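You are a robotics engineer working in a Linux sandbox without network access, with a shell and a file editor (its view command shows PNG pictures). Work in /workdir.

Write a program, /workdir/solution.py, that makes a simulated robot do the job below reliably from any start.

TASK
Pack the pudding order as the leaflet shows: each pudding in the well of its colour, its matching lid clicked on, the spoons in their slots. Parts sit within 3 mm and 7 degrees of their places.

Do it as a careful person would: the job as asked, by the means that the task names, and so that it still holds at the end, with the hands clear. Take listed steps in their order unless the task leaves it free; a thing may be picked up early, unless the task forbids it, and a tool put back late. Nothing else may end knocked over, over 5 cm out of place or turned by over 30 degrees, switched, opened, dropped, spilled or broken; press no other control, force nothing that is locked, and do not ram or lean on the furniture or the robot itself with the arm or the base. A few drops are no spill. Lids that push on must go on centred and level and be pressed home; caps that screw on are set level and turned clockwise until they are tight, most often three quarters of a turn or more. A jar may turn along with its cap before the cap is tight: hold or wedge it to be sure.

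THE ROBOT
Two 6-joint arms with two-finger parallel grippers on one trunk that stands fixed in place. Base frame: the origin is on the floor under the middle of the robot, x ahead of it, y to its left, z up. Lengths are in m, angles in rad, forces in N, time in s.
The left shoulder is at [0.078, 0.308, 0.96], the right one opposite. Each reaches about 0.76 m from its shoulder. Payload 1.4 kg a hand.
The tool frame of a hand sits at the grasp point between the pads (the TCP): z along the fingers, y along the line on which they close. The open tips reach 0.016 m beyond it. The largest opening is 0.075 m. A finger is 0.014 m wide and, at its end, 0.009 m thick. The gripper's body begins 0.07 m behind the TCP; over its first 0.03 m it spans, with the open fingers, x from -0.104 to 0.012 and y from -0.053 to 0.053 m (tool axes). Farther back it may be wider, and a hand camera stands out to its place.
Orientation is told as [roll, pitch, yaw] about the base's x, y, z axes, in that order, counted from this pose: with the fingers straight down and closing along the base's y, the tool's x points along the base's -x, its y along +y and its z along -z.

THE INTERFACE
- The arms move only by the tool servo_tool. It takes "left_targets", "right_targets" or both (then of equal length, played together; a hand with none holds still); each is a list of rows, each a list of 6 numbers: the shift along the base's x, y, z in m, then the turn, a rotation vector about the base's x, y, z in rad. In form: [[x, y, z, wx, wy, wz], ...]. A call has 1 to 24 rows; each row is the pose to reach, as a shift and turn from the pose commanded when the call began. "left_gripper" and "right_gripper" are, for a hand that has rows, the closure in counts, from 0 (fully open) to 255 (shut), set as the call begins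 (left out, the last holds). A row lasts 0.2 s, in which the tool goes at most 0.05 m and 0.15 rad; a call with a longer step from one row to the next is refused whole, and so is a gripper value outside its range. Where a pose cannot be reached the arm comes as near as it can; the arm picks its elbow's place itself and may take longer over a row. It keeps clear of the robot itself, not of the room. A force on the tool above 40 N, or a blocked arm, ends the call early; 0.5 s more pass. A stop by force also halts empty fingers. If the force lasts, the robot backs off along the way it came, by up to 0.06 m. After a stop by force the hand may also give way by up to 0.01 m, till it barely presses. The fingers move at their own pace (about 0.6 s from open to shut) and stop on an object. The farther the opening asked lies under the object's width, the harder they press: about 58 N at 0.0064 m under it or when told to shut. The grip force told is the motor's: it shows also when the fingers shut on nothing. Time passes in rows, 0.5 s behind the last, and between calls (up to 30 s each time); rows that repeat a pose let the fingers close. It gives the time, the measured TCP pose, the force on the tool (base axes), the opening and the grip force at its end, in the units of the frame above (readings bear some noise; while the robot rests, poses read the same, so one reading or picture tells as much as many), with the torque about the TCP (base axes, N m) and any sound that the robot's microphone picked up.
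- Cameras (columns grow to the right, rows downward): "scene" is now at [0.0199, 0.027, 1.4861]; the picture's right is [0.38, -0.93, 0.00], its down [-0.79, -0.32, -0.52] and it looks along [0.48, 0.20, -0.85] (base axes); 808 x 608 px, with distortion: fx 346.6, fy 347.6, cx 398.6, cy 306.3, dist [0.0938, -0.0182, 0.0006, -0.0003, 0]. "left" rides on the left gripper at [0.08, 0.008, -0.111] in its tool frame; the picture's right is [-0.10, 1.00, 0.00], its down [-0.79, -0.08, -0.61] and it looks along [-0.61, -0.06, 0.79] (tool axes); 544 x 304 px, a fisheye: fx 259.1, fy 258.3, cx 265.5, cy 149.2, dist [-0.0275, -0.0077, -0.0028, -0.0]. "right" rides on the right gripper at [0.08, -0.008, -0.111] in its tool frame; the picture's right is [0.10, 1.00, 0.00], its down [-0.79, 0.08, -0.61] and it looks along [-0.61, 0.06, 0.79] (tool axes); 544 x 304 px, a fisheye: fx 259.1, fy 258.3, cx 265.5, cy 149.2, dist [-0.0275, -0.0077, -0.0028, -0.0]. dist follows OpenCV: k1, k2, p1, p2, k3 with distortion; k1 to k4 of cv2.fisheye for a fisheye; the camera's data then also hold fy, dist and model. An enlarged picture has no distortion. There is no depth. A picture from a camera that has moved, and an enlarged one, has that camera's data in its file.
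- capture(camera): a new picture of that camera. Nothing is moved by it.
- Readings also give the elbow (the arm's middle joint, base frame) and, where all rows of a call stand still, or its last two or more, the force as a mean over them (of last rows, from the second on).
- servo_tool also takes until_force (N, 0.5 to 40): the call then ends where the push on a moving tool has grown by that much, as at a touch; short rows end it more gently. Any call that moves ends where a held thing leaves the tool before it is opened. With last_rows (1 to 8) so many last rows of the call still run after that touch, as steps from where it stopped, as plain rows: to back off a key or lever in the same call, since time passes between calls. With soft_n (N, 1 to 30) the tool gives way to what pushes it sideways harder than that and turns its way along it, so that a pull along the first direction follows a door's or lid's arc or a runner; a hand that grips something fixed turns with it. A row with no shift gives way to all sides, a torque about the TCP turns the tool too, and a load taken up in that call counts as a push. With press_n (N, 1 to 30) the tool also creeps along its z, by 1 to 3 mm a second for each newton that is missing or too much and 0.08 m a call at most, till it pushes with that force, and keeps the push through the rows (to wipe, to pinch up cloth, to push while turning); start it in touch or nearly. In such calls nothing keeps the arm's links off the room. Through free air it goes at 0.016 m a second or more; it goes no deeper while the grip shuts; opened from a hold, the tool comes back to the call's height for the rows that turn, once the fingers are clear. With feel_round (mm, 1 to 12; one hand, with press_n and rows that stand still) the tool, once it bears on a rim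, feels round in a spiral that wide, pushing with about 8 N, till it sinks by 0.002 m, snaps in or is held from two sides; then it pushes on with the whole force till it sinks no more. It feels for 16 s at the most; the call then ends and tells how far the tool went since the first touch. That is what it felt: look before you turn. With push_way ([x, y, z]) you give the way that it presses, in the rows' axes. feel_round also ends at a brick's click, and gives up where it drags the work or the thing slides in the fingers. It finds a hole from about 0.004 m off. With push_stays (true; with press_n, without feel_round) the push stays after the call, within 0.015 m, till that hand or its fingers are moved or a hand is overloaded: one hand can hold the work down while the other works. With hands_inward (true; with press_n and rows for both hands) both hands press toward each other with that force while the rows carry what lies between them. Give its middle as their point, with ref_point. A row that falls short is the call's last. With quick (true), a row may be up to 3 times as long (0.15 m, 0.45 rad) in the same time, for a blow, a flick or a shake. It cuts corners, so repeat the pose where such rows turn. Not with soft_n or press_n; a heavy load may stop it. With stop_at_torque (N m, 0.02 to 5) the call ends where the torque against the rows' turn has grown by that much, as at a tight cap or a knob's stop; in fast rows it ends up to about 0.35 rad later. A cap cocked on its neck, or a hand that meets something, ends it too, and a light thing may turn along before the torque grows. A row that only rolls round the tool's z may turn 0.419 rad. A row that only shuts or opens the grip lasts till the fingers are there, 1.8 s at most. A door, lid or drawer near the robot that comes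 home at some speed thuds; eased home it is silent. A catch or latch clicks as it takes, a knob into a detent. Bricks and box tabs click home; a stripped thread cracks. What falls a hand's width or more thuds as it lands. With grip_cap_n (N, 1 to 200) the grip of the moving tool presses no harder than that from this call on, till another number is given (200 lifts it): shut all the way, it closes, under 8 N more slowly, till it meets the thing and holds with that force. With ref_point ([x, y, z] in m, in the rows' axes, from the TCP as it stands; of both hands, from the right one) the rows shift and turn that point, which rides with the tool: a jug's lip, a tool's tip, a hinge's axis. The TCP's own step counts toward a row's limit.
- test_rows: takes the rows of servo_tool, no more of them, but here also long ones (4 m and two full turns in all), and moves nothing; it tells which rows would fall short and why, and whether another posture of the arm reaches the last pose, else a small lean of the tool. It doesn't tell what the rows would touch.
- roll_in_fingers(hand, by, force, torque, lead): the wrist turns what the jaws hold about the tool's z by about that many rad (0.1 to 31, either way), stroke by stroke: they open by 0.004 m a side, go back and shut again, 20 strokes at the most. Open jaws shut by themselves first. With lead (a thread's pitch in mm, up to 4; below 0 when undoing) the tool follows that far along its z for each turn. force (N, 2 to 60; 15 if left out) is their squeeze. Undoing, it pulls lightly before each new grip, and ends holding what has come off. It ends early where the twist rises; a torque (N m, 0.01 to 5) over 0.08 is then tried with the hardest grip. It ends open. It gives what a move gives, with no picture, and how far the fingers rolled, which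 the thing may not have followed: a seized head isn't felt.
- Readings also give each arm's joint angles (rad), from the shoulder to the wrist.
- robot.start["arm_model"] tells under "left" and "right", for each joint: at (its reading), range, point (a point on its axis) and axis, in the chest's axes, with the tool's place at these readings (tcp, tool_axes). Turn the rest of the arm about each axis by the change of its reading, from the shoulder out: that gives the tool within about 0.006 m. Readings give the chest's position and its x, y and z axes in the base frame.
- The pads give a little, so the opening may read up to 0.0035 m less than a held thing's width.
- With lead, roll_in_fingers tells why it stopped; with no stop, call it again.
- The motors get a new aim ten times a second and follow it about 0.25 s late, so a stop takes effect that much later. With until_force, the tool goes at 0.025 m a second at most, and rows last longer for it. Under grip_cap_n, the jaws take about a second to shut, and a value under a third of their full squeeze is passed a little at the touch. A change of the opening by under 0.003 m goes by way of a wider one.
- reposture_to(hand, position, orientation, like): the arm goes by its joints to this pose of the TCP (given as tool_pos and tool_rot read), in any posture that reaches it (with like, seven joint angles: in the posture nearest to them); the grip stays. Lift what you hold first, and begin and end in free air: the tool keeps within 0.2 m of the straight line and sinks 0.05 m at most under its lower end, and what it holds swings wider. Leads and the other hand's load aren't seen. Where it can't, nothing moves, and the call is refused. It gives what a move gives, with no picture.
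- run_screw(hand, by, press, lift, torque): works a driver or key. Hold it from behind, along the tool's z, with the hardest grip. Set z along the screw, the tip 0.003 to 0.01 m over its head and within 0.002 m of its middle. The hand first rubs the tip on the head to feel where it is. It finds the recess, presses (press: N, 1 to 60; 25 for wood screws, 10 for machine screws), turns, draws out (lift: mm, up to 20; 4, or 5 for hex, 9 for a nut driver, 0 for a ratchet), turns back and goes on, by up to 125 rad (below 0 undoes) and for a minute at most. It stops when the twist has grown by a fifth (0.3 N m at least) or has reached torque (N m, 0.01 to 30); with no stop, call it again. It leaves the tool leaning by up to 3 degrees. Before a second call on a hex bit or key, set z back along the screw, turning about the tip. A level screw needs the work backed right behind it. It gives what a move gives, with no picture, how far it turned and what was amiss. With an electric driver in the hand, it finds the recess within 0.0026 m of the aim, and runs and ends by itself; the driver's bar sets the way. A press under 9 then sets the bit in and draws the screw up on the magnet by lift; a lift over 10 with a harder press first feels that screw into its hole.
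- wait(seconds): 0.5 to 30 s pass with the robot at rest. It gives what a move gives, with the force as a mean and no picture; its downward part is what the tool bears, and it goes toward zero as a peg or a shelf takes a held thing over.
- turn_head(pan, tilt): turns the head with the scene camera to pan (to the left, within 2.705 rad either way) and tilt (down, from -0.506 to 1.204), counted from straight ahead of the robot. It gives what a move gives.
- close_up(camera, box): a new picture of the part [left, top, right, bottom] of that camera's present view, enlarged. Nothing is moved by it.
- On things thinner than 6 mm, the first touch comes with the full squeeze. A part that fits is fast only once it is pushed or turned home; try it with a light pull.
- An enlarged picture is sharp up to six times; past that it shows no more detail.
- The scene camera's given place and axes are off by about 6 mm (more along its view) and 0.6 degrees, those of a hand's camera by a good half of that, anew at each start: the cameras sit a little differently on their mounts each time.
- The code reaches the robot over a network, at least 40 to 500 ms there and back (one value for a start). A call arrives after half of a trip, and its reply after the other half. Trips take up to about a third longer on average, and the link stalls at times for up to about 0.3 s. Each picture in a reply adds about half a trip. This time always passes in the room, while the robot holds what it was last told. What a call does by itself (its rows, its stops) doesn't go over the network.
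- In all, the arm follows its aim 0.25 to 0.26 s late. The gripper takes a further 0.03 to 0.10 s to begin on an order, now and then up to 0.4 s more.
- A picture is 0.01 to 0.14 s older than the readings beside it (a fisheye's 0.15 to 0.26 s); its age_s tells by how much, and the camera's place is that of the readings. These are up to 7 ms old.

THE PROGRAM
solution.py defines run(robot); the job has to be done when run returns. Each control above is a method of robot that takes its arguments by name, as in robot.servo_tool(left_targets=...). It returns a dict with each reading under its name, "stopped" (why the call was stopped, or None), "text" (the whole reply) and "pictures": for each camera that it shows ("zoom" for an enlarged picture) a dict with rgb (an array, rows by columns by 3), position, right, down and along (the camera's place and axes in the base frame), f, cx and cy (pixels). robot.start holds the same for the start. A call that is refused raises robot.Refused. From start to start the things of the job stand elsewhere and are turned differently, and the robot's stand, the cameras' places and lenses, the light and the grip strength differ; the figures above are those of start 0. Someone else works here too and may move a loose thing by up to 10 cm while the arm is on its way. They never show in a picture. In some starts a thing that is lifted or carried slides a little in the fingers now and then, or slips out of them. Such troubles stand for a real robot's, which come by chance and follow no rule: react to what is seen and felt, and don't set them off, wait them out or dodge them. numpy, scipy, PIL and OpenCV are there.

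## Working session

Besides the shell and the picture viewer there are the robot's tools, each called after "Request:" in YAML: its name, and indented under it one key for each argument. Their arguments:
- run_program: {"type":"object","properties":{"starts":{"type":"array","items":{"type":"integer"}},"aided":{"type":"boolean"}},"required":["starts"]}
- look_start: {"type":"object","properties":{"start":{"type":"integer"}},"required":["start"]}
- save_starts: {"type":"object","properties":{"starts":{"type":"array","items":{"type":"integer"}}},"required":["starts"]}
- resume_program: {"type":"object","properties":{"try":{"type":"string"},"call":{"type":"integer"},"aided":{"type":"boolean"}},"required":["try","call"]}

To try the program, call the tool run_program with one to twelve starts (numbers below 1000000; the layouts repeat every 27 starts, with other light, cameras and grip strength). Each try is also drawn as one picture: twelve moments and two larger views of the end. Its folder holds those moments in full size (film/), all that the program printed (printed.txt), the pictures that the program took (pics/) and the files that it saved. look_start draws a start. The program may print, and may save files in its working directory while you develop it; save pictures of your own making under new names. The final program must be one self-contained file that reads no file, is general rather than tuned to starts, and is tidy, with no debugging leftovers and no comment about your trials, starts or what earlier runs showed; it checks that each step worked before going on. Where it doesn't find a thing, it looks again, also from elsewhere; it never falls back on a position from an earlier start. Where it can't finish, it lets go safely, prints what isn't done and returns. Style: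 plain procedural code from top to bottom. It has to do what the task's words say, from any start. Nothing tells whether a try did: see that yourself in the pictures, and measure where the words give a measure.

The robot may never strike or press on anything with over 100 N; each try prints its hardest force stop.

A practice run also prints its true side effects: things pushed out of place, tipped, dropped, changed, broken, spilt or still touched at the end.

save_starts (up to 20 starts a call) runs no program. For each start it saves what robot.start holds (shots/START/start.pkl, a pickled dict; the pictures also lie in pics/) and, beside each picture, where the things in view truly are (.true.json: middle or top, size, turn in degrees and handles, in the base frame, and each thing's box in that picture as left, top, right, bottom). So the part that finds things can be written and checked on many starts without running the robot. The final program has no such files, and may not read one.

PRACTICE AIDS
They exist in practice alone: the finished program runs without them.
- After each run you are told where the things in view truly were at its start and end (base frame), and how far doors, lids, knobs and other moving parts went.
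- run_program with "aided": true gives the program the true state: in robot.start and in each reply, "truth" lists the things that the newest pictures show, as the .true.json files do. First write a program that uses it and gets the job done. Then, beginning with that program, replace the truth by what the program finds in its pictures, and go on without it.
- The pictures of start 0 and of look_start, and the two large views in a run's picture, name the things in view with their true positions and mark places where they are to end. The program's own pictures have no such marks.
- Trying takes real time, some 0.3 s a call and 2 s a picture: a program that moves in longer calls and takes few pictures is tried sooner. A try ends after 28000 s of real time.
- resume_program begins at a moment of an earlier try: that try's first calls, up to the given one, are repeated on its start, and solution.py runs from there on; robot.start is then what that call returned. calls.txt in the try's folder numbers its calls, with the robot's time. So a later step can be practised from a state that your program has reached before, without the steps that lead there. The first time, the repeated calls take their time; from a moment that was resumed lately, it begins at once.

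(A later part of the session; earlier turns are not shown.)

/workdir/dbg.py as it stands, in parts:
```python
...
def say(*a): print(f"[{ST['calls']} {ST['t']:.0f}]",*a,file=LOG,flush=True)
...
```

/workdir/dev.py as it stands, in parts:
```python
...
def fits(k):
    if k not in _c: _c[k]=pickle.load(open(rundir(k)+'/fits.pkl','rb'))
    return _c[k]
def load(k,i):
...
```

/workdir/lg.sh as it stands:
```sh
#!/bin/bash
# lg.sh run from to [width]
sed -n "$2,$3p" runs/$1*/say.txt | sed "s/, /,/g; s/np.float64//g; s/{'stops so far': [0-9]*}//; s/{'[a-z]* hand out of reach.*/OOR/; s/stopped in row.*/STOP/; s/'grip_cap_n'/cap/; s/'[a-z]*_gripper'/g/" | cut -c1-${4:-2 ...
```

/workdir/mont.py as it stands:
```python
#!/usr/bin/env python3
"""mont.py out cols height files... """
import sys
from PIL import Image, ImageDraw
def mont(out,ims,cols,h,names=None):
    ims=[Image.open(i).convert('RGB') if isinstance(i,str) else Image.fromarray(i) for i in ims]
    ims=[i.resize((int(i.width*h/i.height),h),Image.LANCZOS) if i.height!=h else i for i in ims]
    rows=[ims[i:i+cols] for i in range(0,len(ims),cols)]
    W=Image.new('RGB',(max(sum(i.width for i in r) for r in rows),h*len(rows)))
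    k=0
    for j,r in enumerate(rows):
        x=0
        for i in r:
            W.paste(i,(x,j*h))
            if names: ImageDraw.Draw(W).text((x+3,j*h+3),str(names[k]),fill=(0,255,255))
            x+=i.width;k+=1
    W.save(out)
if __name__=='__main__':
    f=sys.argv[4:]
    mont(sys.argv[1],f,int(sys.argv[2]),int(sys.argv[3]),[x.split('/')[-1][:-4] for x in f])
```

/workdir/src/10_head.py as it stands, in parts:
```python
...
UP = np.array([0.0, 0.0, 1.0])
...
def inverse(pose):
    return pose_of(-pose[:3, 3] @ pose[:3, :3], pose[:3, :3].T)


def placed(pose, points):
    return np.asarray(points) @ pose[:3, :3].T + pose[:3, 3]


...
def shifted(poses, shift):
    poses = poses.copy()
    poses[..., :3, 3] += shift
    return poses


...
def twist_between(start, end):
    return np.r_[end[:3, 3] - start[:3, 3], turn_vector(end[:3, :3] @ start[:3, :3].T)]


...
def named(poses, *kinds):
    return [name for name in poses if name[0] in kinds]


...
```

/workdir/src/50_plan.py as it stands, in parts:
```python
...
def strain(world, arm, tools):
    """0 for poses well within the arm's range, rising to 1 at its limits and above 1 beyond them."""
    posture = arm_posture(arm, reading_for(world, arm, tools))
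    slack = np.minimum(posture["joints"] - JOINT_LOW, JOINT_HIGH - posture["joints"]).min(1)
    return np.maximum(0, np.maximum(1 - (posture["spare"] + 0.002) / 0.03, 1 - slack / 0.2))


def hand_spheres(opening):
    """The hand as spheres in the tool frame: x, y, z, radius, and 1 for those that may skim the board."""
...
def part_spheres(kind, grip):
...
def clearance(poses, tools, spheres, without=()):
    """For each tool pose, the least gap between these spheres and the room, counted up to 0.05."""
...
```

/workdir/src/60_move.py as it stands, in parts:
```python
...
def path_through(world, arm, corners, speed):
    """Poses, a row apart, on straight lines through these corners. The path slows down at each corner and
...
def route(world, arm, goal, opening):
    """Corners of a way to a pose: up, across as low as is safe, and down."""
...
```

```bash
cd /workdir; ./lg.sh 035_start255 173 202 260; echo; ./lg.sh 035_start246 137 184 260
```

```text
[179 440] PICK spoon:2 l 70 0.022 spin -40.4 cost 2.7 stand:0 [757.6,134.6,747.6] real 1249
[180 460]   servo l 21 cmd [602.4,-328.7,-63.1] [22.9,-71.4,-100.3] miss [1.0,2.3,5.3] [0.3,0.2,0.2] F [-5.7,0.9,0.3] w 44.0 0.1 {g: 105}  
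[181 462]   servo l 5 cmd [8.1,-4.2,-36.9] [-0.5,-0.6,-1.5] miss [2.6,-1.5,1.3] [-0.1,0.1,-0.2] F [1.4,-0.3,0.3] w 44.0 0.1   
[184 464] LOOK fit142 l spoon:2 ok hand [-1.0,1.5,0.9] [-0.1,-0.0,0.0] bias [-12.5,8.3,-2.5] [-0.9,1.8,0.8]  target [0.0,0.0,0.6] [0.0,-0.3,-0.1] fix [0.81,0.91] l/sp2=1.00 s/sp2=1.00
[185 466]   servo l 3 cmd [3.9,-8.8,-9.8] [0.1,-0.3,-0.3] miss [-2.8,0.1,-3.2] [-0.1,0.4,-0.4] F [-0.6,0.0,1.2] w 44.0 0.0   
[186 468]   servo l 2 cmd [2.3,-0.1,2.5] [0.0,-0.3,0.2] miss [0.4,-0.1,1.0] [-0.1,-0.4,-0.3] F [-2.6,0.6,0.0] w 44.0 0.0   
[186 468]  homed [0.1,0.1,-0.3] in 1
[187 469]   servo l 2 cmd [6.4,-5.3,-3.3] [0.1,0.1,0.3] miss [0.3,-0.6,1.6] [0.2,-0.3,0.2] F [-2.6,0.6,-0.6] w 44.0 0.0   
[187 469]  homed [1.1,-0.7,-2.3] in 1
[188 470]   servo l 2 cmd [6.9,-5.7,-4.5] [-0.1,0.2,0.0] miss [0.3,0.4,-0.7] [0.1,-0.2,-0.2] F [-2.1,-0.1,0.3] w 44.0 0.1   
[188 470]  homed [2.4,-2.7,-1.1] in 1
[191 471] LOOK fit143 l spoon:2 ok hand [0.4,0.9,-0.5] [-0.0,-0.0,-0.0] bias [-12.0,9.3,-3.2] [-1.0,1.8,0.8]  target [-0.0,-0.0,-0.0] [0.1,0.1,0.1] fix [0.79,0.94] l/sp2=0.99 s/sp2=1.00
[192 474]   servo l 2 cmd [6.7,-6.8,-2.9] [-0.0,0.2,0.2] miss [0.6,-0.5,1.0] [0.0,0.1,0.2] F [-3.6,0.4,-0.4] w 44.0 0.0   
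[193 475]   servo l 2 cmd [2.7,-3.0,-2.2] [-0.0,0.1,-0.0] miss [-0.2,-0.2,-1.2] [0.1,-0.1,0.1] F [6.2,-0.5,-1.4] w 44.0 0.0   
[193 475]  homed [0.8,-0.6,0.7] in 2
[194 478]   servo l 1 cmd [0.0,0.0,0.0] [0.0,0.0,0.0] miss [-1.3,-0.4,-4.4] [-0.1,0.7,0.0] F [-1.3,-0.2,1.6] w 20.9 14.9 {cap: 13.8,g: 255}  
[195 479]   servo l 3 cmd [-0.3,0.0,20.0] [0.0,0.0,-0.0] miss [-0.5,0.4,-4.7] [0.2,0.4,0.2] F [8.8,-0.6,-1.9] w 20.9 14.9   
[196 480]   servo l 3 cmd [0.3,-0.3,20.0] [-0.2,-0.4,-0.2] miss [-0.7,0.4,-4.1] [-0.0,0.3,-0.1] F [-0.2,0.2,-0.2] w 20.9 15.0   
[197 482]   servo l 3 cmd [0.4,-0.3,22.8] [0.0,-0.3,0.1] miss [-0.2,1.0,0.4] [-0.0,0.1,-0.1] F [-1.0,-0.2,-0.6] w 20.9 14.6   
[197 482] PUT spoon:2 l 70 0.022 spin -39.3 cost 6.7 slot:1
[198 486]   servo l 18 cmd [-191.1,-115.4,2.3] [-0.2,-0.8,1.2] miss [0.5,-1.1,13.4] [0.0,-1.0,-0.1] F [0.1,0.2,0.5] w 18.3 0.0   
[201 488] LOOK fit146 l slot:1 ok hand [-2.2,-1.5,-0.7] [0.6,0.1,-0.2] bias [-13.3,6.6,-2.5] [-0.2,1.8,0.6]  target [0.0,0.0,0.0] [0.0,0.0,0.0] inhand [-2.6,-0.6,1.4] [0.0,-0.8,-0.2] fix [0.9,0.93] l/cuman=0.87 l/cucoc=0.90 l/sp0=0.93 l/sp1=0.97 l/sp3=1.00 l/s
[202 494]   servo l 2 cmd [1.6,1.8,2.9] [-0.4,0.9,0.4] miss [-1.8,-2.2,-2.8] [0.5,-0.9,-0.5] F [0.4,-0.5,0.1] w 0.5 0.1  STOP
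[202 494] RAISE the left arm was stopped: STOP
[203 496]   wait 0.5 33.9 None
[206 497] LOOK fit149 l None ok hand [0.1,0.8,-0.4] [-0.1,0.1,0.1] bias [-13.2,7.4,-2.9] [-0.3,1.9,0.7]  inhand [-2.9,1.6,0.0] [-0.2,-0.6,0.4] fix [0.0,0.84] l/cuman=0.87 l/cucoc=0.91 l/sp0=0.90 l/sp3=1.00 l/sp2=0.37 s/cuman=0.87 s/cucoc=0.87 s/sp0=0.96 s/sp1=
[206 497] FORGET spoon:2
[207 503]   servo l 1 cmd [0.0,0.0,0.0] [0.0,0.0,0.0] miss [-0.1,-0.2,0.0] [-0.0,-0.0,-0.1] F [-0.5,-0.5,0.2] w 34.4 0.1 {cap: 200,g: 139}  
[208 505]   servo l 5 cmd [-35.8,30.7,16.7] [0.0,0.0,-0.0] miss [1.1,0.1,-3.4] [0.1,0.6,0.3] F [1.0,-0.3,-1.3] w 34.4 0.0   
[209 510]   servo l 21 cmd [-393.8,445.8,30.5] [-20.7,71.0,97.4] miss [-4.5,0.7,4.3] [0.4,-0.7,0.3] F [-0.1,-3.2,-2.7] w 34.4 0.0   

[141 381] PICK spoon:3 l 70 0.022 spin -45.9 cost 0.2 stand:0 [723.9,66.3,748.2] real 1026
[142 403]   servo l 21 cmd [563.9,-417.9,-20.0] [25.3,-67.1,-101.0] miss [-1.2,0.6,5.2] [0.5,-0.0,1.0] F [-7.4,0.1,-0.1] w 44.5 0.1 {g: 105}  
[143 406]   servo l 7 cmd [37.0,-26.4,-38.4] [-2.3,-3.3,-7.8] miss [0.7,-2.1,1.7] [0.1,0.2,-0.4] F [0.8,0.0,1.1] w 44.5 0.1   
[146 407] LOOK fit84 l spoon:3 ok hand [-2.3,-2.8,-0.1] [-0.3,0.1,-0.4] bias [13.5,1.5,-16.5] [1.4,3.1,1.0]  target [-0.4,-0.1,0.2] [-0.2,0.1,-0.3] fix [0.8,0.95] l/cuman=0.79 l/sp3=0.99 s/cuman=0.78 s/sp0=1.00 s/sp3=0.98
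[147 412]   servo l 8 cmd [3.5,4.2,-50.6] [0.4,0.3,-0.7] miss [-0.0,-0.1,0.7] [0.2,-0.1,0.2] F [-0.2,0.1,1.5] w 44.5 0.0   
[148 413]   servo l 2 cmd [0.1,0.1,-2.2] [-0.1,0.0,-0.1] miss [-0.5,-0.6,-0.6] [-0.0,-0.1,-0.1] F [0.4,-0.5,0.3] w 44.5 0.1   
[148 413]  homed [0.5,0.6,0.1] in 1
[149 416]   servo l 1 cmd [0.0,0.0,0.0] [0.0,0.0,0.0] miss [0.5,-0.1,0.4] [-0.0,-0.4,-0.3] F [-3.1,-0.2,1.6] w 20.9 15.3 {cap: 18,g: 255}  
[150 417]   servo l 3 cmd [0.0,0.1,20.1] [0.0,0.0,0.0] miss [-1.8,2.2,-17.1] [0.4,1.0,0.3] F [12.0,-3.9,-4.4] w 20.9 15.1   
[151 419]   servo l 3 cmd [1.8,-2.2,20.1] [-0.4,-1.0,-0.3] miss [-1.9,1.4,-19.0] [1.0,1.6,0.9] F [7.9,-2.5,-4.2] w 20.8 15.1   
[152 420]   servo l 3 cmd [1.9,-1.4,20.2] [-1.0,-1.6,-0.9] miss [-2.7,1.3,-18.0] [1.2,2.0,0.8] F [7.3,-3.3,-7.8] w 20.9 15.7   
[153 422]   servo l 3 cmd [2.7,-1.3,20.2] [-1.2,-2.0,-0.8] miss [-3.4,1.3,-18.7] [1.1,2.6,0.6] F [5.2,-3.5,-8.2] w 20.9 16.2   
[154 424]   servo l 3 cmd [3.4,-1.3,20.3] [-1.1,-2.6,-0.6] miss [-4.3,-0.2,-23.7] [1.5,3.1,0.8] F [1.6,-1.2,-0.6] w 21.0 16.0  STOP
[154 424] RAISE the left arm was stopped: STOP
[155 426]   wait 21.0 15.1 None
[156 428]   servo l 3 cmd [-0.0,0.1,20.0] [0.0,0.0,0.0] miss [-0.8,0.4,-18.1] [0.1,0.4,0.0] F [6.2,-2.2,-4.8] w 21.0 16.0   
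[157 429]   servo l 3 cmd [0.8,-0.4,20.1] [-0.1,-0.4,-0.0] miss [-1.0,0.6,-17.8] [1.1,1.2,0.7] F [8.5,-4.3,-7.8] w 21.0 16.2   
[158 431]   servo l 3 cmd [1.0,-0.6,20.2] [-1.1,-1.2,-0.7] miss [-2.3,2.7,-18.2] [1.2,2.0,0.6] F [11.1,-4.8,-9.7] w 21.0 16.5   
[159 432]   servo l 3 cmd [2.3,-2.7,20.3] [-1.2,-2.0,-0.6] miss [-3.5,4.6,-18.1] [1.1,3.0,1.0] F [9.5,-3.3,-10.4] w 20.8 17.2   
[160 434]   servo l 4 cmd [3.4,-4.6,36.6] [-1.1,-3.0,-1.0] miss [7.4,-3.3,65.2] [-3.2,-5.5,-1.2] F [-0.6,0.0,1.0] w 20.8 16.8   
[160 434] PUT spoon:3 l 70 0.022 spin -45.2 cost 0.0 stand:2
[161 439]   servo l 17 cmd [-305.7,-302.2,-65.4] [-0.6,5.1,1.3] miss [-0.1,-5.2,15.2] [-1.1,-1.6,-1.5] F [-0.2,-0.1,0.9] w 20.8 16.4   
[164 440] LOOK fit87 l stand:2 ok hand [-2.3,-4.1,-3.8] [0.3,-0.3,-0.8] bias [16.7,5.2,-20.9] [4.0,0.7,0.6]  target [-0.7,0.0,-0.0] [-0.0,0.0,0.0] inhand [1.8,0.5,2.1] [-0.1,-0.0,0.3] fix [0.8,0.73] l/liman=0.92 l/licoc=0.82 l/liber=0.94 l/sp3=0.28 s/limat=0.8
[165 447]   servo l 2 cmd [1.6,9.7,3.7] [0.7,2.1,2.2] miss [-2.3,-0.2,-8.9] [0.7,0.4,-0.6] F [0.6,-2.0,-0.8] w 20.8 17.2   
[168 448] LOOK fit90 l stand:2 ok hand [-1.7,-0.7,-0.1] [0.0,0.0,-0.1] bias [14.6,5.2,-20.5] [4.0,0.7,0.4]  target [0.2,0.2,-0.0] [0.0,0.0,0.0] inhand [2.8,0.3,-0.2] [-0.0,0.6,0.0] fix [0.8,0.77] l/liman=0.94 l/licoc=0.82 l/liber=0.94 l/sp3=0.31 s/limat=0.99 s
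[169 454]   servo l 2 cmd [4.1,1.0,-5.8] [-0.7,-0.4,0.7] miss [0.3,0.5,8.0] [-0.6,-0.2,0.2] F [1.4,-2.2,0.9] w 20.8 17.0   
[172 455] LOOK fit93 l stand:2 ok hand [0.5,0.2,0.3] [-0.0,-0.0,-0.1] bias [15.1,4.8,-20.4] [4.0,0.7,0.4]  target [0.0,0.3,0.0] [0.0,-0.0,-0.0] inhand [7.3,0.1,-6.0] [-0.2,2.4,0.5] fix [0.79,0.76] l/liman=0.96 l/licoc=0.82 l/liber=0.93 l/sp3=0.33 s/limat=0.99 
[173 461]   servo l 2 cmd [-1.2,-0.5,5.9] [0.7,0.3,-0.2] miss [0.3,2.5,-10.6] [0.6,0.5,0.2] F [-0.9,1.1,-0.3] w 20.8 17.1   
[176 462] LOOK fit96 l stand:2 ok hand [0.2,0.7,-0.1] [0.0,0.1,0.0] bias [15.1,5.9,-20.2] [4.0,0.7,0.4]  target [0.2,0.3,0.0] [-0.0,0.0,0.0] inhand [2.4,0.3,1.1] [-0.0,0.1,0.1] fix [0.8,0.77] l/liman=0.94 l/licoc=0.83 l/liber=0.93 l/sp3=0.33 s/limat=0.99 s/lim
[177 468]   servo l 2 cmd [-0.7,-3.2,-4.5] [-0.6,-0.5,-0.2] miss [2.3,-2.1,11.0] [-0.6,-0.3,0.1] F [-0.1,-0.8,-0.7] w 20.8 17.2   
[180 470] LOOK fit99 l stand:2 ok hand [1.2,0.7,0.4] [-0.0,-0.0,0.0] bias [16.6,6.3,-20.1] [4.0,0.7,0.5]  target [-0.0,0.0,0.0] [0.0,0.0,0.0] inhand [3.0,0.4,-0.5] [-0.0,0.8,0.1] fix [0.77,0.77] l/liman=0.95 l/liber=0.94 l/sp3=0.29 s/limat=0.98 s/liman=0.00 s/
[181 476]   servo l 2 cmd [-3.6,1.4,3.5] [0.7,0.3,-0.0] miss [0.0,2.0,-10.8] [0.5,0.2,0.0] F [-0.7,2.9,0.5] w 20.8 16.8   
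[184 477] LOOK fit102 l stand:2 ok hand [0.8,0.8,-0.7] [0.0,0.0,0.1] bias [17.3,7.4,-20.6] [4.0,0.7,0.5]  target [-0.0,0.1,0.0] [0.0,-0.0,0.0] inhand [2.5,0.1,0.6] [0.0,0.6,-0.0] fix [0.78,0.81] l/liman=0.94 l/licoc=0.85 l/liber=0.94 l/sp3=0.31 s/limat=0.99 s/
[185 482]   servo l 2 cmd [-0.5,-2.5,-3.8] [-0.6,-0.2,-0.1] miss [0.2,0.4,6.8] [-0.3,-0.3,0.1] F [0.0,0.2,-0.2] w 20.8 17.1   
[188 483] LOOK fit105 l stand:2 ok hand [-0.2,-0.1,0.4] [-0.0,0.0,-0.0] bias [17.2,7.0,-20.4] [4.0,0.7,0.6]  target [-0.0,0.1,0.0] [0.0,-0.0,-0.0] inhand [2.4,0.5,0.8] [-0.1,1.5,0.2] fix [0.81,0.72] l/liman=0.95 l/licoc=0.83 l/liber=0.94 l/sp3=0.30 s/limat=0.9
[189 488]   servo l 2 cmd [-0.1,0.0,7.9] [0.2,0.3,-0.2] miss [0.5,2.2,-9.7] [0.9,0.4,0.1] F [-2.8,4.2,0.2] w 20.8 16.1   
[192 490] LOOK fit108 l stand:2 ok hand [-0.4,0.2,-0.6] [-0.0,-0.0,0.0] bias [16.6,7.3,-20.9] [4.0,0.7,0.6]  target [0.2,0.2,-0.0] [0.0,-0.0,-0.0] inhand [3.0,0.2,-0.7] [0.0,1.0,-0.0] fix [0.79,0.78] l/liman=0.95 l/licoc=0.86 l/liber=0.93 l/sp3=0.33 s/limat=0.
[193 495]   servo l 2 cmd [0.8,-1.1,-5.6] [-0.8,-0.3,-0.1] miss [-0.1,-2.3,11.0] [-0.7,-0.5,0.1] F [-2.2,4.2,2.0] w 20.8 17.0   
[196 497] LOOK fit111 l stand:2 ok hand [0.6,0.2,0.7] [0.0,0.0,-0.0] bias [17.4,7.0,-20.5] [4.0,0.7,0.6]  target [0.0,0.2,-0.0] [-0.0,-0.0,-0.0] inhand [1.3,0.2,3.2] [-0.0,-0.2,0.1] fix [0.8,0.73] l/liman=0.93 l/liber=0.94 l/sp3=0.30 s/limat=0.98 s/liman=0.00 
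[197 502]   servo l 2 cmd [-1.0,2.2,3.3] [0.7,0.5,-0.1] miss [-0.7,-0.3,-7.5] [0.3,0.3,-0.2] F [1.6,-1.5,-2.2] w 20.8 16.6   
[200 503] LOOK fit114 l stand:2 ok hand [-0.9,-0.2,-0.3] [0.0,0.0,-0.0] bias [16.3,7.1,-20.6] [4.0,0.7,0.5]  target [0.2,0.1,-0.0] [0.0,-0.0,-0.0] inhand [3.6,0.3,-1.8] [-0.0,1.4,0.0] fix [0.8,0.75] l/liman=0.96 l/licoc=0.83 l/liber=0.93 l/sp3=0.33 s/limat=0.9
[201 508]   servo l 2 cmd [1.7,0.3,-6.2] [-0.4,-0.5,0.1] miss [-0.1,-1.9,10.4] [-0.8,-0.3,-0.1] F [0.2,-0.9,0.9] w 20.8 16.9   
[201 508] RAISE it is not seen in the hand
[202 510]   wait 20.8 15.1 None
[202 510] PUT spoon:3 l 70 0.022 spin -45.9 cost 0.2 stand:0
[203 515]   servo l 16 cmd [301.0,304.9,-12.0] [3.2,-2.0,0.0] miss [0.1,0.3,0.3] [0.2,0.0,0.3] F [0.0,-0.3,1.2] w 20.8 16.8   
[206 516] LOOK fit117 l stand:0 ok hand [3.1,-2.8,3.8] [-1.0,0.2,-0.1] bias [19.3,-6.0,-16.4] [1.3,3.7,0.2]  target [-0.3,0.8,-0.1] [0.0,0.0,0.0] inhand [-3.1,1.0,-0.7] [0.4,-1.5,-0.0] fix [0.79,0.2] l/cuman=0.81 l/sp3=0.35 s/cuman=0.30 s/sp0=0.02 s/sp3=0.65
[207 521]   servo l 2 cmd [-7.1,6.4,-2.6] [2.0,1.2,0.9] miss [-2.8,-0.5,-13.5] [-0.2,1.0,-0.4] F [0.9,-0.9,-0.7] w 20.8 16.8   
```

```bash
cd /workdir; cat > tmp/dropstat.py <<'E'
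import glob,re,collections
C=collections.Counter(); ev=[]
for f in sorted(glob.glob('runs/*/say.txt')):
    cur=None
    for i,l in enumerate(open(f)):
        m=re.search(r'PICK (\w+):(\w+) (\w) (\d+) ([\d.]+)',l)
        if m:
            k=m[1]+('-edge' if m[1]=='spoon' and float(m[5])>0.01 else '-short' if m[1]=='cup' and int(m[4])>=60 and m[5]!='0.053' else ''); cur=(k,m[2],m[4]); C[k]+=1
        if 'RAISE' in l and cur and ('left the tool' in l or 'slipped' in l or 'blocked' in l or 'come free' in l or 'neither' in l):
            ev.append((f[5:-8],i+1,cur,l.strip()[:95]))
print(C)
for e in ev: print(*e)
E
python3 tmp/dropstat.py; grep -h "PICK spoon.* 0.022" runs/0[23]*/say.txt -H | sed 's/real.*//; s/runs.//; s/.say.txt//' | cut -c1-130
```

```text
Counter({'cup': 410, 'lid': 407, 'spoon': 393, 'spoon-edge': 42, 'stand': 39, 'cup-short': 26})
013_start39 44 ('spoon-edge', '0', '78') [45 111] RAISE the left arm was stopped: stopped in row 1 (left hand): the held thing left the 
013_start39 103 ('spoon', '3', '30') [100 267] RAISE it has slipped out of the fingers
013_start39 107 ('spoon', '3', '30') [102 270] RAISE the right arm was stopped: stopped in row 1 (right hand): the held thing left t
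015_start30 49 ('spoon', '1', '58') [41 94] RAISE the right arm was stopped: stopped in row 2 (right hand): the arm was blocked; th
015_start30 133 ('spoon-edge', '0', '78') [121 292] RAISE the left arm was stopped: stopped in row 4 (left hand): the held thing left the
015_start45 43 ('spoon-edge', '0', '60') [30 82] RAISE the left arm was stopped: stopped in row 4 (left hand): the held thing left the t
015_start45 322 ('cup', 'cocoa', '32') [280 593] RAISE the left arm was stopped: stopped in row 7 (left hand): the held thing left the
016_start1 38 ('spoon-edge', '1', '78') [25 60] RAISE it has slipped in the fingers
016_start1 64 ('spoon-edge', '0', '78') [48 102] RAISE the left arm was stopped: stopped in row 2 (left hand): the held thing left the 
017_start23 41 ('spoon-edge', '2', '78') [33 111] RAISE the left arm was stopped: stopped in row 4 (left hand): the held thing left the 
017_start23 60 ('spoon', '3', '60') [50 185] RAISE the left arm was stopped: stopped in row 8 (left hand): the held thing left the 
017_start23 86 ('spoon-edge', '0', '78') [74 266] RAISE the left arm was stopped: stopped in row 4 (left hand): the held thing left the 
017_start24 62 ('spoon', '3', '60') [56 186] RAISE the right arm was stopped: stopped in row 2 (right hand): the held thing left th
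017_start24 93 ('spoon-edge', '0', '78') [85 271] RAISE the left arm was stopped: stopped in row 4 (left hand): the held thing left the 
019_start60 458 ('lid', 'cocoa', '25') [412 826] RAISE it goes neither into its place nor back
019_start66 101 ('spoon-edge', '2', '78') [85 269] RAISE the left arm was stopped: stopped in row 3 (left hand): the held thing left the 
019_start68 344 ('lid', 'cocoa', '25') [308 727] RAISE it goes neither into its place nor back
019_start68 408 ('lid', 'cocoa', '25') [368 820] RAISE it goes neither into its place nor back
019_start68 473 ('lid', 'cocoa', '25') [435 923] RAISE it goes neither into its place nor back
019_start68 542 ('lid', 'cocoa', '25') [506 1034] RAISE it goes neither into its place nor back
023_start83 165 ('cup', 'matcha', '32') [152 333] RAISE the left arm was stopped: stopped in row 9 (left hand): the held thing left the
028_start81 52 ('cup', 'mango', '50') [34 110] RAISE the left arm was stopped: stopped in row 1 (left hand): the held thing left the 
028_start90 151 ('cup-short', 'berry', '60') [123 334] RAISE the left arm was stopped: stopped in row 1 (left hand): the held thing left the
035_start234 214 ('cup', 'cocoa', '32') [223 503] RAISE the left arm was stopped: stopped in row 8 (left hand): the held thing left the
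035_start244 157 ('cup', 'matcha', '22') [166 353] RAISE the left arm was stopped: stopped in row 8 (left hand): the held thing left the
035_start246 150 ('spoon-edge', '3', '70') [154 424] RAISE the left arm was stopped: stopped in row 3 (left hand): the arm was blocked; th
035_start246 230 ('spoon-edge', '3', '70') [265 606] RAISE it goes neither into its place nor back
035_start255 196 ('spoon-edge', '2', '70') [202 494] RAISE the left arm was stopped: stopped in row 1 (left hand): the held thing left the
022_start84:[101 287] PICK spoon:3 l 60 0.022 spin -44.7 cost 0.6 stand:0 [714.7, 75.6, 748.3] 
023_start120:[14 51] PICK spoon:0 l 70 0.022 spin -45.4 cost 0.5 stand:1 [741.1, 97.9, 747.9] 
023_start120:[112 240] PICK spoon:3 l 78 0.022 spin -32.5 cost 1.3 stand:0 [783.6, 140.3, 748.2] 
023_start147:[14 56] PICK spoon:0 l 70 0.022 spin -44.7 cost 0.5 stand:1 [743.5, 101.3, 748.1] 
023_start147:[47 129] PICK spoon:3 l 78 0.022 spin -27.9 cost 0.8 stand:0 [785.6, 144.3, 748.3] 
023_start93:[14 51] PICK spoon:0 l 70 0.022 spin -44.7 cost 0.6 stand:1 [749.8, 97.0, 748.0] 
023_start93:[57 135] PICK spoon:3 l 78 0.022 spin -28.1 cost 0.8 stand:0 [792.0, 140.0, 748.0] 
030_start147:[14 65] PICK spoon:0 l 70 0.022 spin -40.1 cost 0.1 stand:1 [743.5, 101.3, 748.1] 
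030_start147:[156 404] PICK spoon:3 l 70 0.022 spin -39.4 cost 2.1 stand:0 [764.0, 139.1, 747.9] 
030_start174:[97 254] PICK spoon:3 l 70 0.022 spin -40.7 cost 0.2 stand:1 [746.2, 92.9, 747.9] 
030_start174:[157 387] PICK spoon:2 l 70 0.022 spin -39.9 cost 3.5 stand:0 [770.0, 131.6, 748.0] 
031_start113:[86 227] PICK spoon:2 l 45 0.022 spin -0.3 cost 0.0 stand:0 [563.2, 253.2, 748.0] 
031_start201:[14 57] PICK spoon:0 l 70 0.022 spin -40.1 cost 0.1 stand:1 [741.7, 102.2, 748.0] 
031_start201:[138 314] PICK spoon:3 l 70 0.022 spin -39.3 cost 3.4 stand:0 [764.8, 141.7, 748.0] 
033_start111:[167 330] PICK spoon:3 l 60 0.022 spin -44.5 cost 7.0 stand:0 [711.6, 67.8, 748.2] 
033_start228:[97 221] PICK spoon:3 l 70 0.022 spin -41.0 cost 0.3 stand:1 [743.9, 87.2, 748.0] 
033_start228:[160 342] PICK spoon:2 l 70 0.022 spin -40.7 cost 2.3 stand:0 [764.4, 123.6, 748.1] 
034_start140:[96 244] PICK spoon:2 l 45 0.022 spin -0.3 cost 0.0 stand:0 [557.8, 250.2, 748.1] 
035_start246:[141 381] PICK spoon:3 l 70 0.022 spin -45.9 cost 0.2 stand:0 [723.9, 66.3, 748.2] 
035_start255:[104 281] PICK spoon:3 l 70 0.022 spin -39.6 cost 0.1 stand:1 [734.3, 95.8, 748.0] 
035_start255:[179 440] PICK spoon:2 l 70 0.022 spin -40.4 cost 2.7 stand:0 [757.6, 134.6, 747.6] 
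035_start282:[17 61] PICK spoon:0 l 70 0.022 spin -40.7 cost 0.2 stand:1 [746.2, 97.9, 748.1] 
035_start282:[168 368] PICK spoon:3 l 70 0.022 spin -40.3 cost 2.4 stand:0 [767.9, 134.5, 748.2] 
```

```bash
cd /workdir; export OMP_NUM_THREADS=1 OPENBLAS_NUM_THREADS=1; ./lg.sh 035_start234 209 218 200; echo; ./lg.sh 035_start244 152 161 200; cat show.py | head -30; python3 show.py 35.255 146 raw
```

```text
[220 498]   servo l 1 cmd [0.0,0.0,0.0] [0.0,0.0,0.0] miss [-0.5,-0.1,0.1] [-0.0,0.2,0.1] F [0.7,0.8,0.8] w 52.6 53.9 {cap: 200,g: 255}  
[221 499]   servo l 3 cmd [0.1,-0.0,22.0] [0.0,-0.0,0.0] miss [-7.8,1.9,-15.2] [0.2,2.3,0.1] F [3.0,-0.8,-2.5] w 52.6 53.9   
[222 500]   servo l 3 cmd [7.8,-1.9,15.1] [-0.2,-2.3,-0.1] miss [-1.1,-0.7,-0.4] [0.0,0.2,-0.1] F [-4.9,0.4,-0.6] w 52.6 53.7   
[222 500] PUT cup:cocoa l 32 0.053 spin -43.3 cost 0.0 well:cocoa
[223 503]   servo l 18 cmd [-243.9,-219.8,29.3] [-0.4,-0.4,-36.2] miss [218.6,186.4,19.0] [-0.1,-1.9,31.1] F [-6.0,1.6,-0.9] w 0.3 34.9  STOP
[223 503] RAISE the left arm was stopped: STOP
[224 504]   wait 0.3 64.7 None
[226 506] LOOK fit144 l None ok hand [-0.7,-2.2,0.6] [0.0,0.0,-0.1] bias [-1.9,-0.0,5.6] [1.8,-2.6,-2.2]  inhand [-1.0,-0.3,2.1] [0.0,-1.7,-0.0] fix [0.91] l/cuber=0.90 l/cucoc=0.12
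[226 506] FORGET cup:cocoa
[227 508]   servo l 1 cmd [0.0,0.0,0.0] [0.0,0.0,0.0] miss [0.4,0.2,0.6] [0.0,0.2,0.1] F [-1.8,0.1,-0.8] w 64.6 0.0 {cap: 200,g: 34}  

[163 348]  homed [-0.2,0.9,-1.9] in 0
[164 349]   servo l 1 cmd [0.0,0.0,0.0] [0.0,0.0,0.0] miss [-0.7,0.6,-1.4] [0.1,0.4,-0.2] F [-2.2,0.8,0.3] w 52.4 51.7 {cap: 200,g: 255}  
[165 350]   servo l 3 cmd [-0.1,0.0,22.0] [-0.0,-0.0,-0.0] miss [-5.5,3.1,-11.7] [0.6,1.7,0.1] F [3.0,-2.1,-2.8] w 52.4 51.5   
[165 350] PUT cup:matcha l 22 0.053 spin -39.4 cost 0.0 well:matcha
[166 353]   servo l 14 cmd [-47.7,-189.3,41.9] [-1.3,-2.0,-21.2] miss [38.5,130.4,16.5] [0.2,-0.0,14.6] F [3.7,-2.5,0.5] w 0.1 34.9  STOP
[166 353] RAISE the left arm was stopped: STOP
[167 354]   wait 0.1 15.0 None
[169 355] LOOK fit91 l None ok hand [-1.5,-1.2,0.3] [-0.0,0.0,-0.1] bias [0.7,-0.8,-0.8] [-0.4,0.9,-0.6]  inhand [-1.8,-0.3,-0.3] [-0.1,0.4,0.1] fix [0.86] l/cuman=0.89 l/cumat=0.08
[169 355] FORGET cup:matcha
[170 358]   servo l 1 cmd [0.0,0.0,0.0] [0.0,0.0,0.0] miss [0.0,0.2,0.0] [0.0,0.0,0.0] F [0.4,-0.5,0.0] w 65.2 0.0 {cap: 200,g: 34}  
"""show.py run fit[:kind:label]... [raw] [re] [h=..] [c=..] [r=..]"""
from dev import *
a=sys.argv[2:]; o={x.split('=')[0]:float(x.split('=')[1]) for x in a if '=' in x}; ims=[];nms=[]
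for x in a:
    if not x[0].isdigit(): continue
    q=x.split(':'); r=load(sys.argv[1],int(q[0])); P=refit(r)[0] if 're' in a else r['out']
    for v in r['views']:
        L=[overlay(P,v,r['names'])]
        if 'raw' in a: L.append(overlay(P,v,[]))
        if 'only' in a: L=[overlay(P,v,[])]
        for im in L:
            if len(q)>1: im=crop(im,P,v,middle(P,(q[1],int(q[2]) if q[2].isdigit() else q[2])),o.get('r',0.06))
            ims.append(im); nms.append(x)
mont('tmp/a.png',ims,int(o.get('c',3)),int(o.get('h',500)),nms)
```

View /workdir/tmp/a.png

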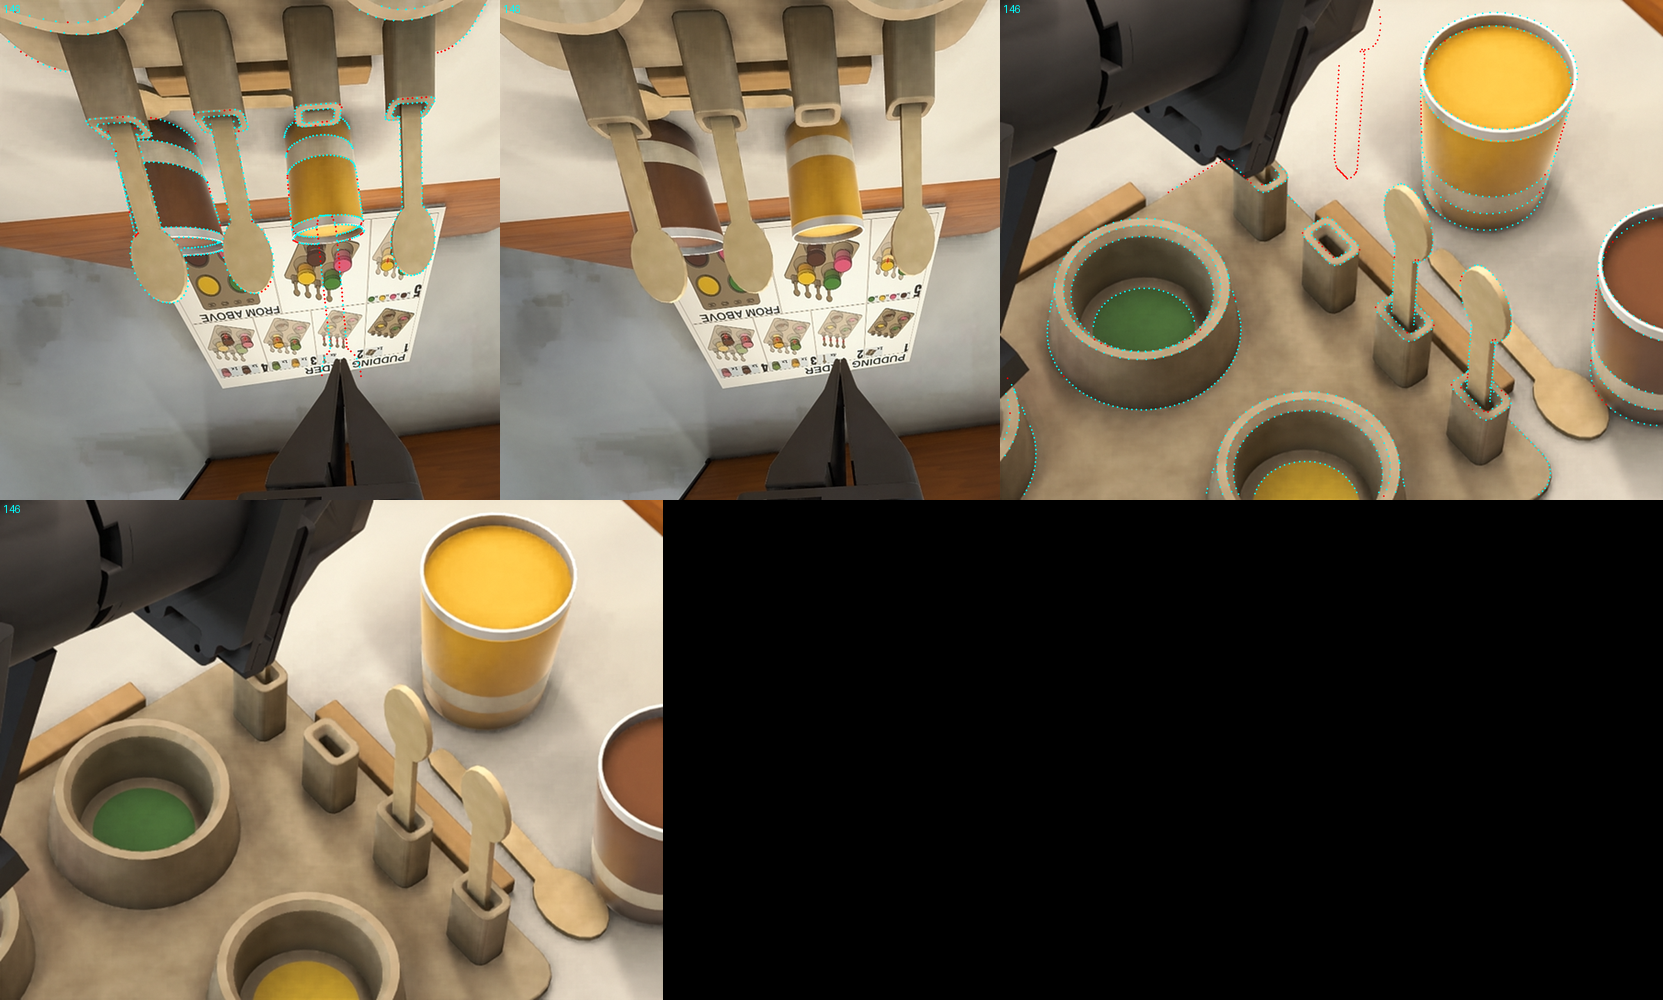

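```bash
cd /workdir; export OMP_NUM_THREADS=1 OPENBLAS_NUM_THREADS=1; sed -n 195,201p runs/035_start255/calls.txt | cut -c1-600; cat dev.py | head -40; cat exp.py | head -40
```

```text
195 479.1 s servo_tool
196 480.5 s servo_tool
197 481.8 s servo_tool
198 486.4 s servo_tool
199 487.7 s wait
200 488.0 s close_up
201 488.4 s close_up
"""offline helpers"""
import glob, pickle, json, sys, time
import numpy as np, cv2
from mont import mont
exec(compile(''.join(open(f).read() for f in sorted(glob.glob('src/*.py'))),'all','exec'))
def as_view(p,cam):
    return {"camera":("camera",cam),"given":camera_pose(p),"f":p["f"],"centre":np.array([p["cx"],p["cy"]]),"image":cv2.GaussianBlur(p["rgb"].astype(np.float32)+8,(0,0),0.8),"rgb":p["rgb"]}
def undist(p,cam,f,size,aim=(0,0)):
    c=np.array(size)/2-f*np.array(aim); x,y=np.meshgrid((np.arange(size[0])-c[0])/f,(np.arange(size[1])-c[1])/f); r=np.hypot(x,y)+1e-9
    b=np.arctan(r) if p['model']=='fisheye' else r; b=b*(1+p['dist'][0]*b*b+p['dist'][1]*b**4)
    im=cv2.remap(p['rgb'],(p['cx']+p['f']*x/r*b).astype('f4'),(p['cy']+p['fy']*y/r*b).astype('f4'),cv2.INTER_CUBIC)
    return as_view({**p,'rgb':im,'f':f,'cx':c[0],'cy':c[1]},cam)
def overlay(poses,view,names,k=2):
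    im=cv2.resize(view['rgb'] if 'rgb' in view else np.clip(view['image']-8,0,255).astype('u1'),None,fx=k,fy=k,interpolation=cv2.INTER_CUBIC)
    for n in names:
        for m in nearby_edges(poses,view,n,0.001):
            good=((np.abs(m['offsets'])<1.2)&(m['merits']>0)).any(1)
            for u,g in zip(m['pixels'],good): cv2.circle(im,tuple(np.round((u+.5)*k-.5).astype(int).tolist()),2 if k>=2 else 1,(0,255,255) if g else (255,0,0),-1)
    return im
def read_pose(r,a): return pose_of(r[a+'_tool_pos'],Rotation.from_euler('xyz',r[a+'_tool_rot']).as_matrix()@POINTING_DOWN)
import os
def rundir(k):
    k=str(k)
    if k.startswith('runs'): return k
    q=k.split('.'); return sorted(glob.glob(f'runs/{int(q[0]):03d}_'+(f'start{q[1]}' if len(q)>1 else '*')))[0]
_c={}
def fits(k):
    if k not in _c: _c[k]=pickle.load(open(rundir(k)+'/fits.pkl','rb'))
    return _c[k]
def load(k,i):
    r=dict(fits(k)[i]); Z=sorted(glob.glob(rundir(k)+'/pics/*_zoom.png'),key=lambda f:int(os.path.basename(f).split('_')[0])); V=[]
    for v in r['views']:
        rgb=cv2.imread(Z[v['id']-1])[...,::-1].copy(); V.append({**v,'rgb':rgb,'image':cv2.GaussianBlur(rgb.astype(np.float32)+8,(0,0),0.8)})
    r['views']=V
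    def nrm(p):
        u,_,vt=np.linalg.svd(p[:3,:3]); return pose_of(p[:3,3],u@vt if np.abs(p[:3,:3]@p[:3,:3].T-np.eye(3)).max()<0.3 else spin(heading(p))[:3,:3])
    r['poses']={k:nrm(p) for k,p in r['poses'].items()}; r['out']={k:nrm(p) for k,p in r['out'].items()}
    r['movers']=[{**m,'frame':nrm(m['frame'])} for m in r['movers']]
    return r
import copy

SH={'matcha':0.024,'mango':0.026,'cocoa':0.028,'berry':0.030}; CUR=[]
@wrap('grasps')
def _(old,kind): return CUR if kind=='cup' else old(kind)
@wrap('take_stock')
def _(old,robot,world,failures): return [n for n in old(robot,world,failures) if n[0]=='cup' and failures[n]<2]
@wrap('pack')
def _(old,robot,world,name,holder):
    s=SH[name[1]]; CUR[:]=[{'tool':pose_of([-s,0,0.054+0.016*np.cos(np.radians(d))],tool_axes(0,np.radians(d))),'width':2*np.sqrt(0.0265**2-(s-0.016)**2),'cost':(70-d)/20,'force':18} for d in (50,60,69)]
    say('SHORT',s); return old(robot,world,name,holder)
```

```bash
cd /workdir; export OMP_NUM_THREADS=1 OPENBLAS_NUM_THREADS=1; cat > tmp/r255.py <<'E'
import sys; sys.path.insert(0,'.')
from dev import *
np.set_printoptions(precision=1,suppress=True,linewidth=200)
F=fits('35.255'); W=pickle.load(open('runs/035_start255/world.pkl','rb'))
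a,b=F[143],F[146]
P=dict(a['out']); H=('hand','left'); n=('spoon',2)
# hand at grasp
G=inverse(b['poses'][H])@b['poses'][n]
start=shifted(P[n]@inverse(G),UP*0.0545); goal=b['poses'][H]
w=copy.deepcopy(W); w['poses']=P; P[H]=start; w['left'].update(holds=n,grip=G)
err=twist_between(a['reading']['left'],a['out'][H])
w['left'].update(normal=np.eye(12),pull=np.zeros(12),rest=err); w['left']['seen at']=a['reading']['left']
goal=shifted(goal,-UP*0.0134)
c=route(w,'left',goal,0.021); print([1000*x[:3,3] for x in c])
path=path_through(w,'left',c,0.22); sp=np.vstack([hand_spheres(0.021),part_spheres('spoon',G)])
for p,g,s in zip(path,clearance(P,path,sp,[n]),strain(w,'left',path)): print(1000*(p@G)[:3,3],round(1000*g,1),round(s,2))
for k in named(P,'spoon','slot'): print(k,1000*P[k][:3,3])
print('grip',1000*G[:3,3], 'bowl in tool',1000*placed(G,[0,0,0.0787]))
E
python3 tmp/r255.py
```

```text
[array([750.4, 140.5, 955.9]), array([558.1,  24.3, 955.9]), array([558.1,  24.3, 883.9])]
[757.6 134.6 802.6] 27.2 0.79
[755.7 135.  820.3] 44.9 0.79
[751.4 136.  838. ] 50.0 0.72
[742.7 138.  855.8] 50.0 0.53
[734.9 139.8 873.5] 50.0 0.39
[734.9 139.8 873.5] 50.0 0.39
[734.8 124.5 873.5] 50.0 0.42
[713.6 107.7 873.5] 50.0 0.0
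[687.9  92.  873.5] 50.0 0.0
[662.3  76.3 873.6] 50.0 0.0
[636.6  60.7 873.6] 40.8 0.0
[610.9  45.  873.6] 27.6 0.0
[585.2  29.3 873.6] 27.5 0.0
[566.9  18.1 873.7] 37.5 0.0
[566.9  18.1 873.7] 37.5 0.0
[566.9  18.1 855.7] 26.7 0.0
[566.9  18.1 837.7] 23.8 0.0
[566.9  18.1 819.7] 23.7 0.0
[566.9  18.1 801.7] 21.6 0.0
('slot', 0) [594.8  45.6 748.1]
('slot', 1) [565.1  18.8 748.1]
('slot', 2) [535.5  -8.1 748.1]
('slot', 3) [505.8 -34.9 748.1]
('spoon', 0) [535.8  -8.9 752.5]
('spoon', 1) [506.7 -35.5 752.7]
('spoon', 2) [757.6 134.6 748.1]
('spoon', 3) [595.2  45.4 752.3]
grip [74.2 -0.2 37. ] bowl in tool [ 0.2 -0.  10.2]
```

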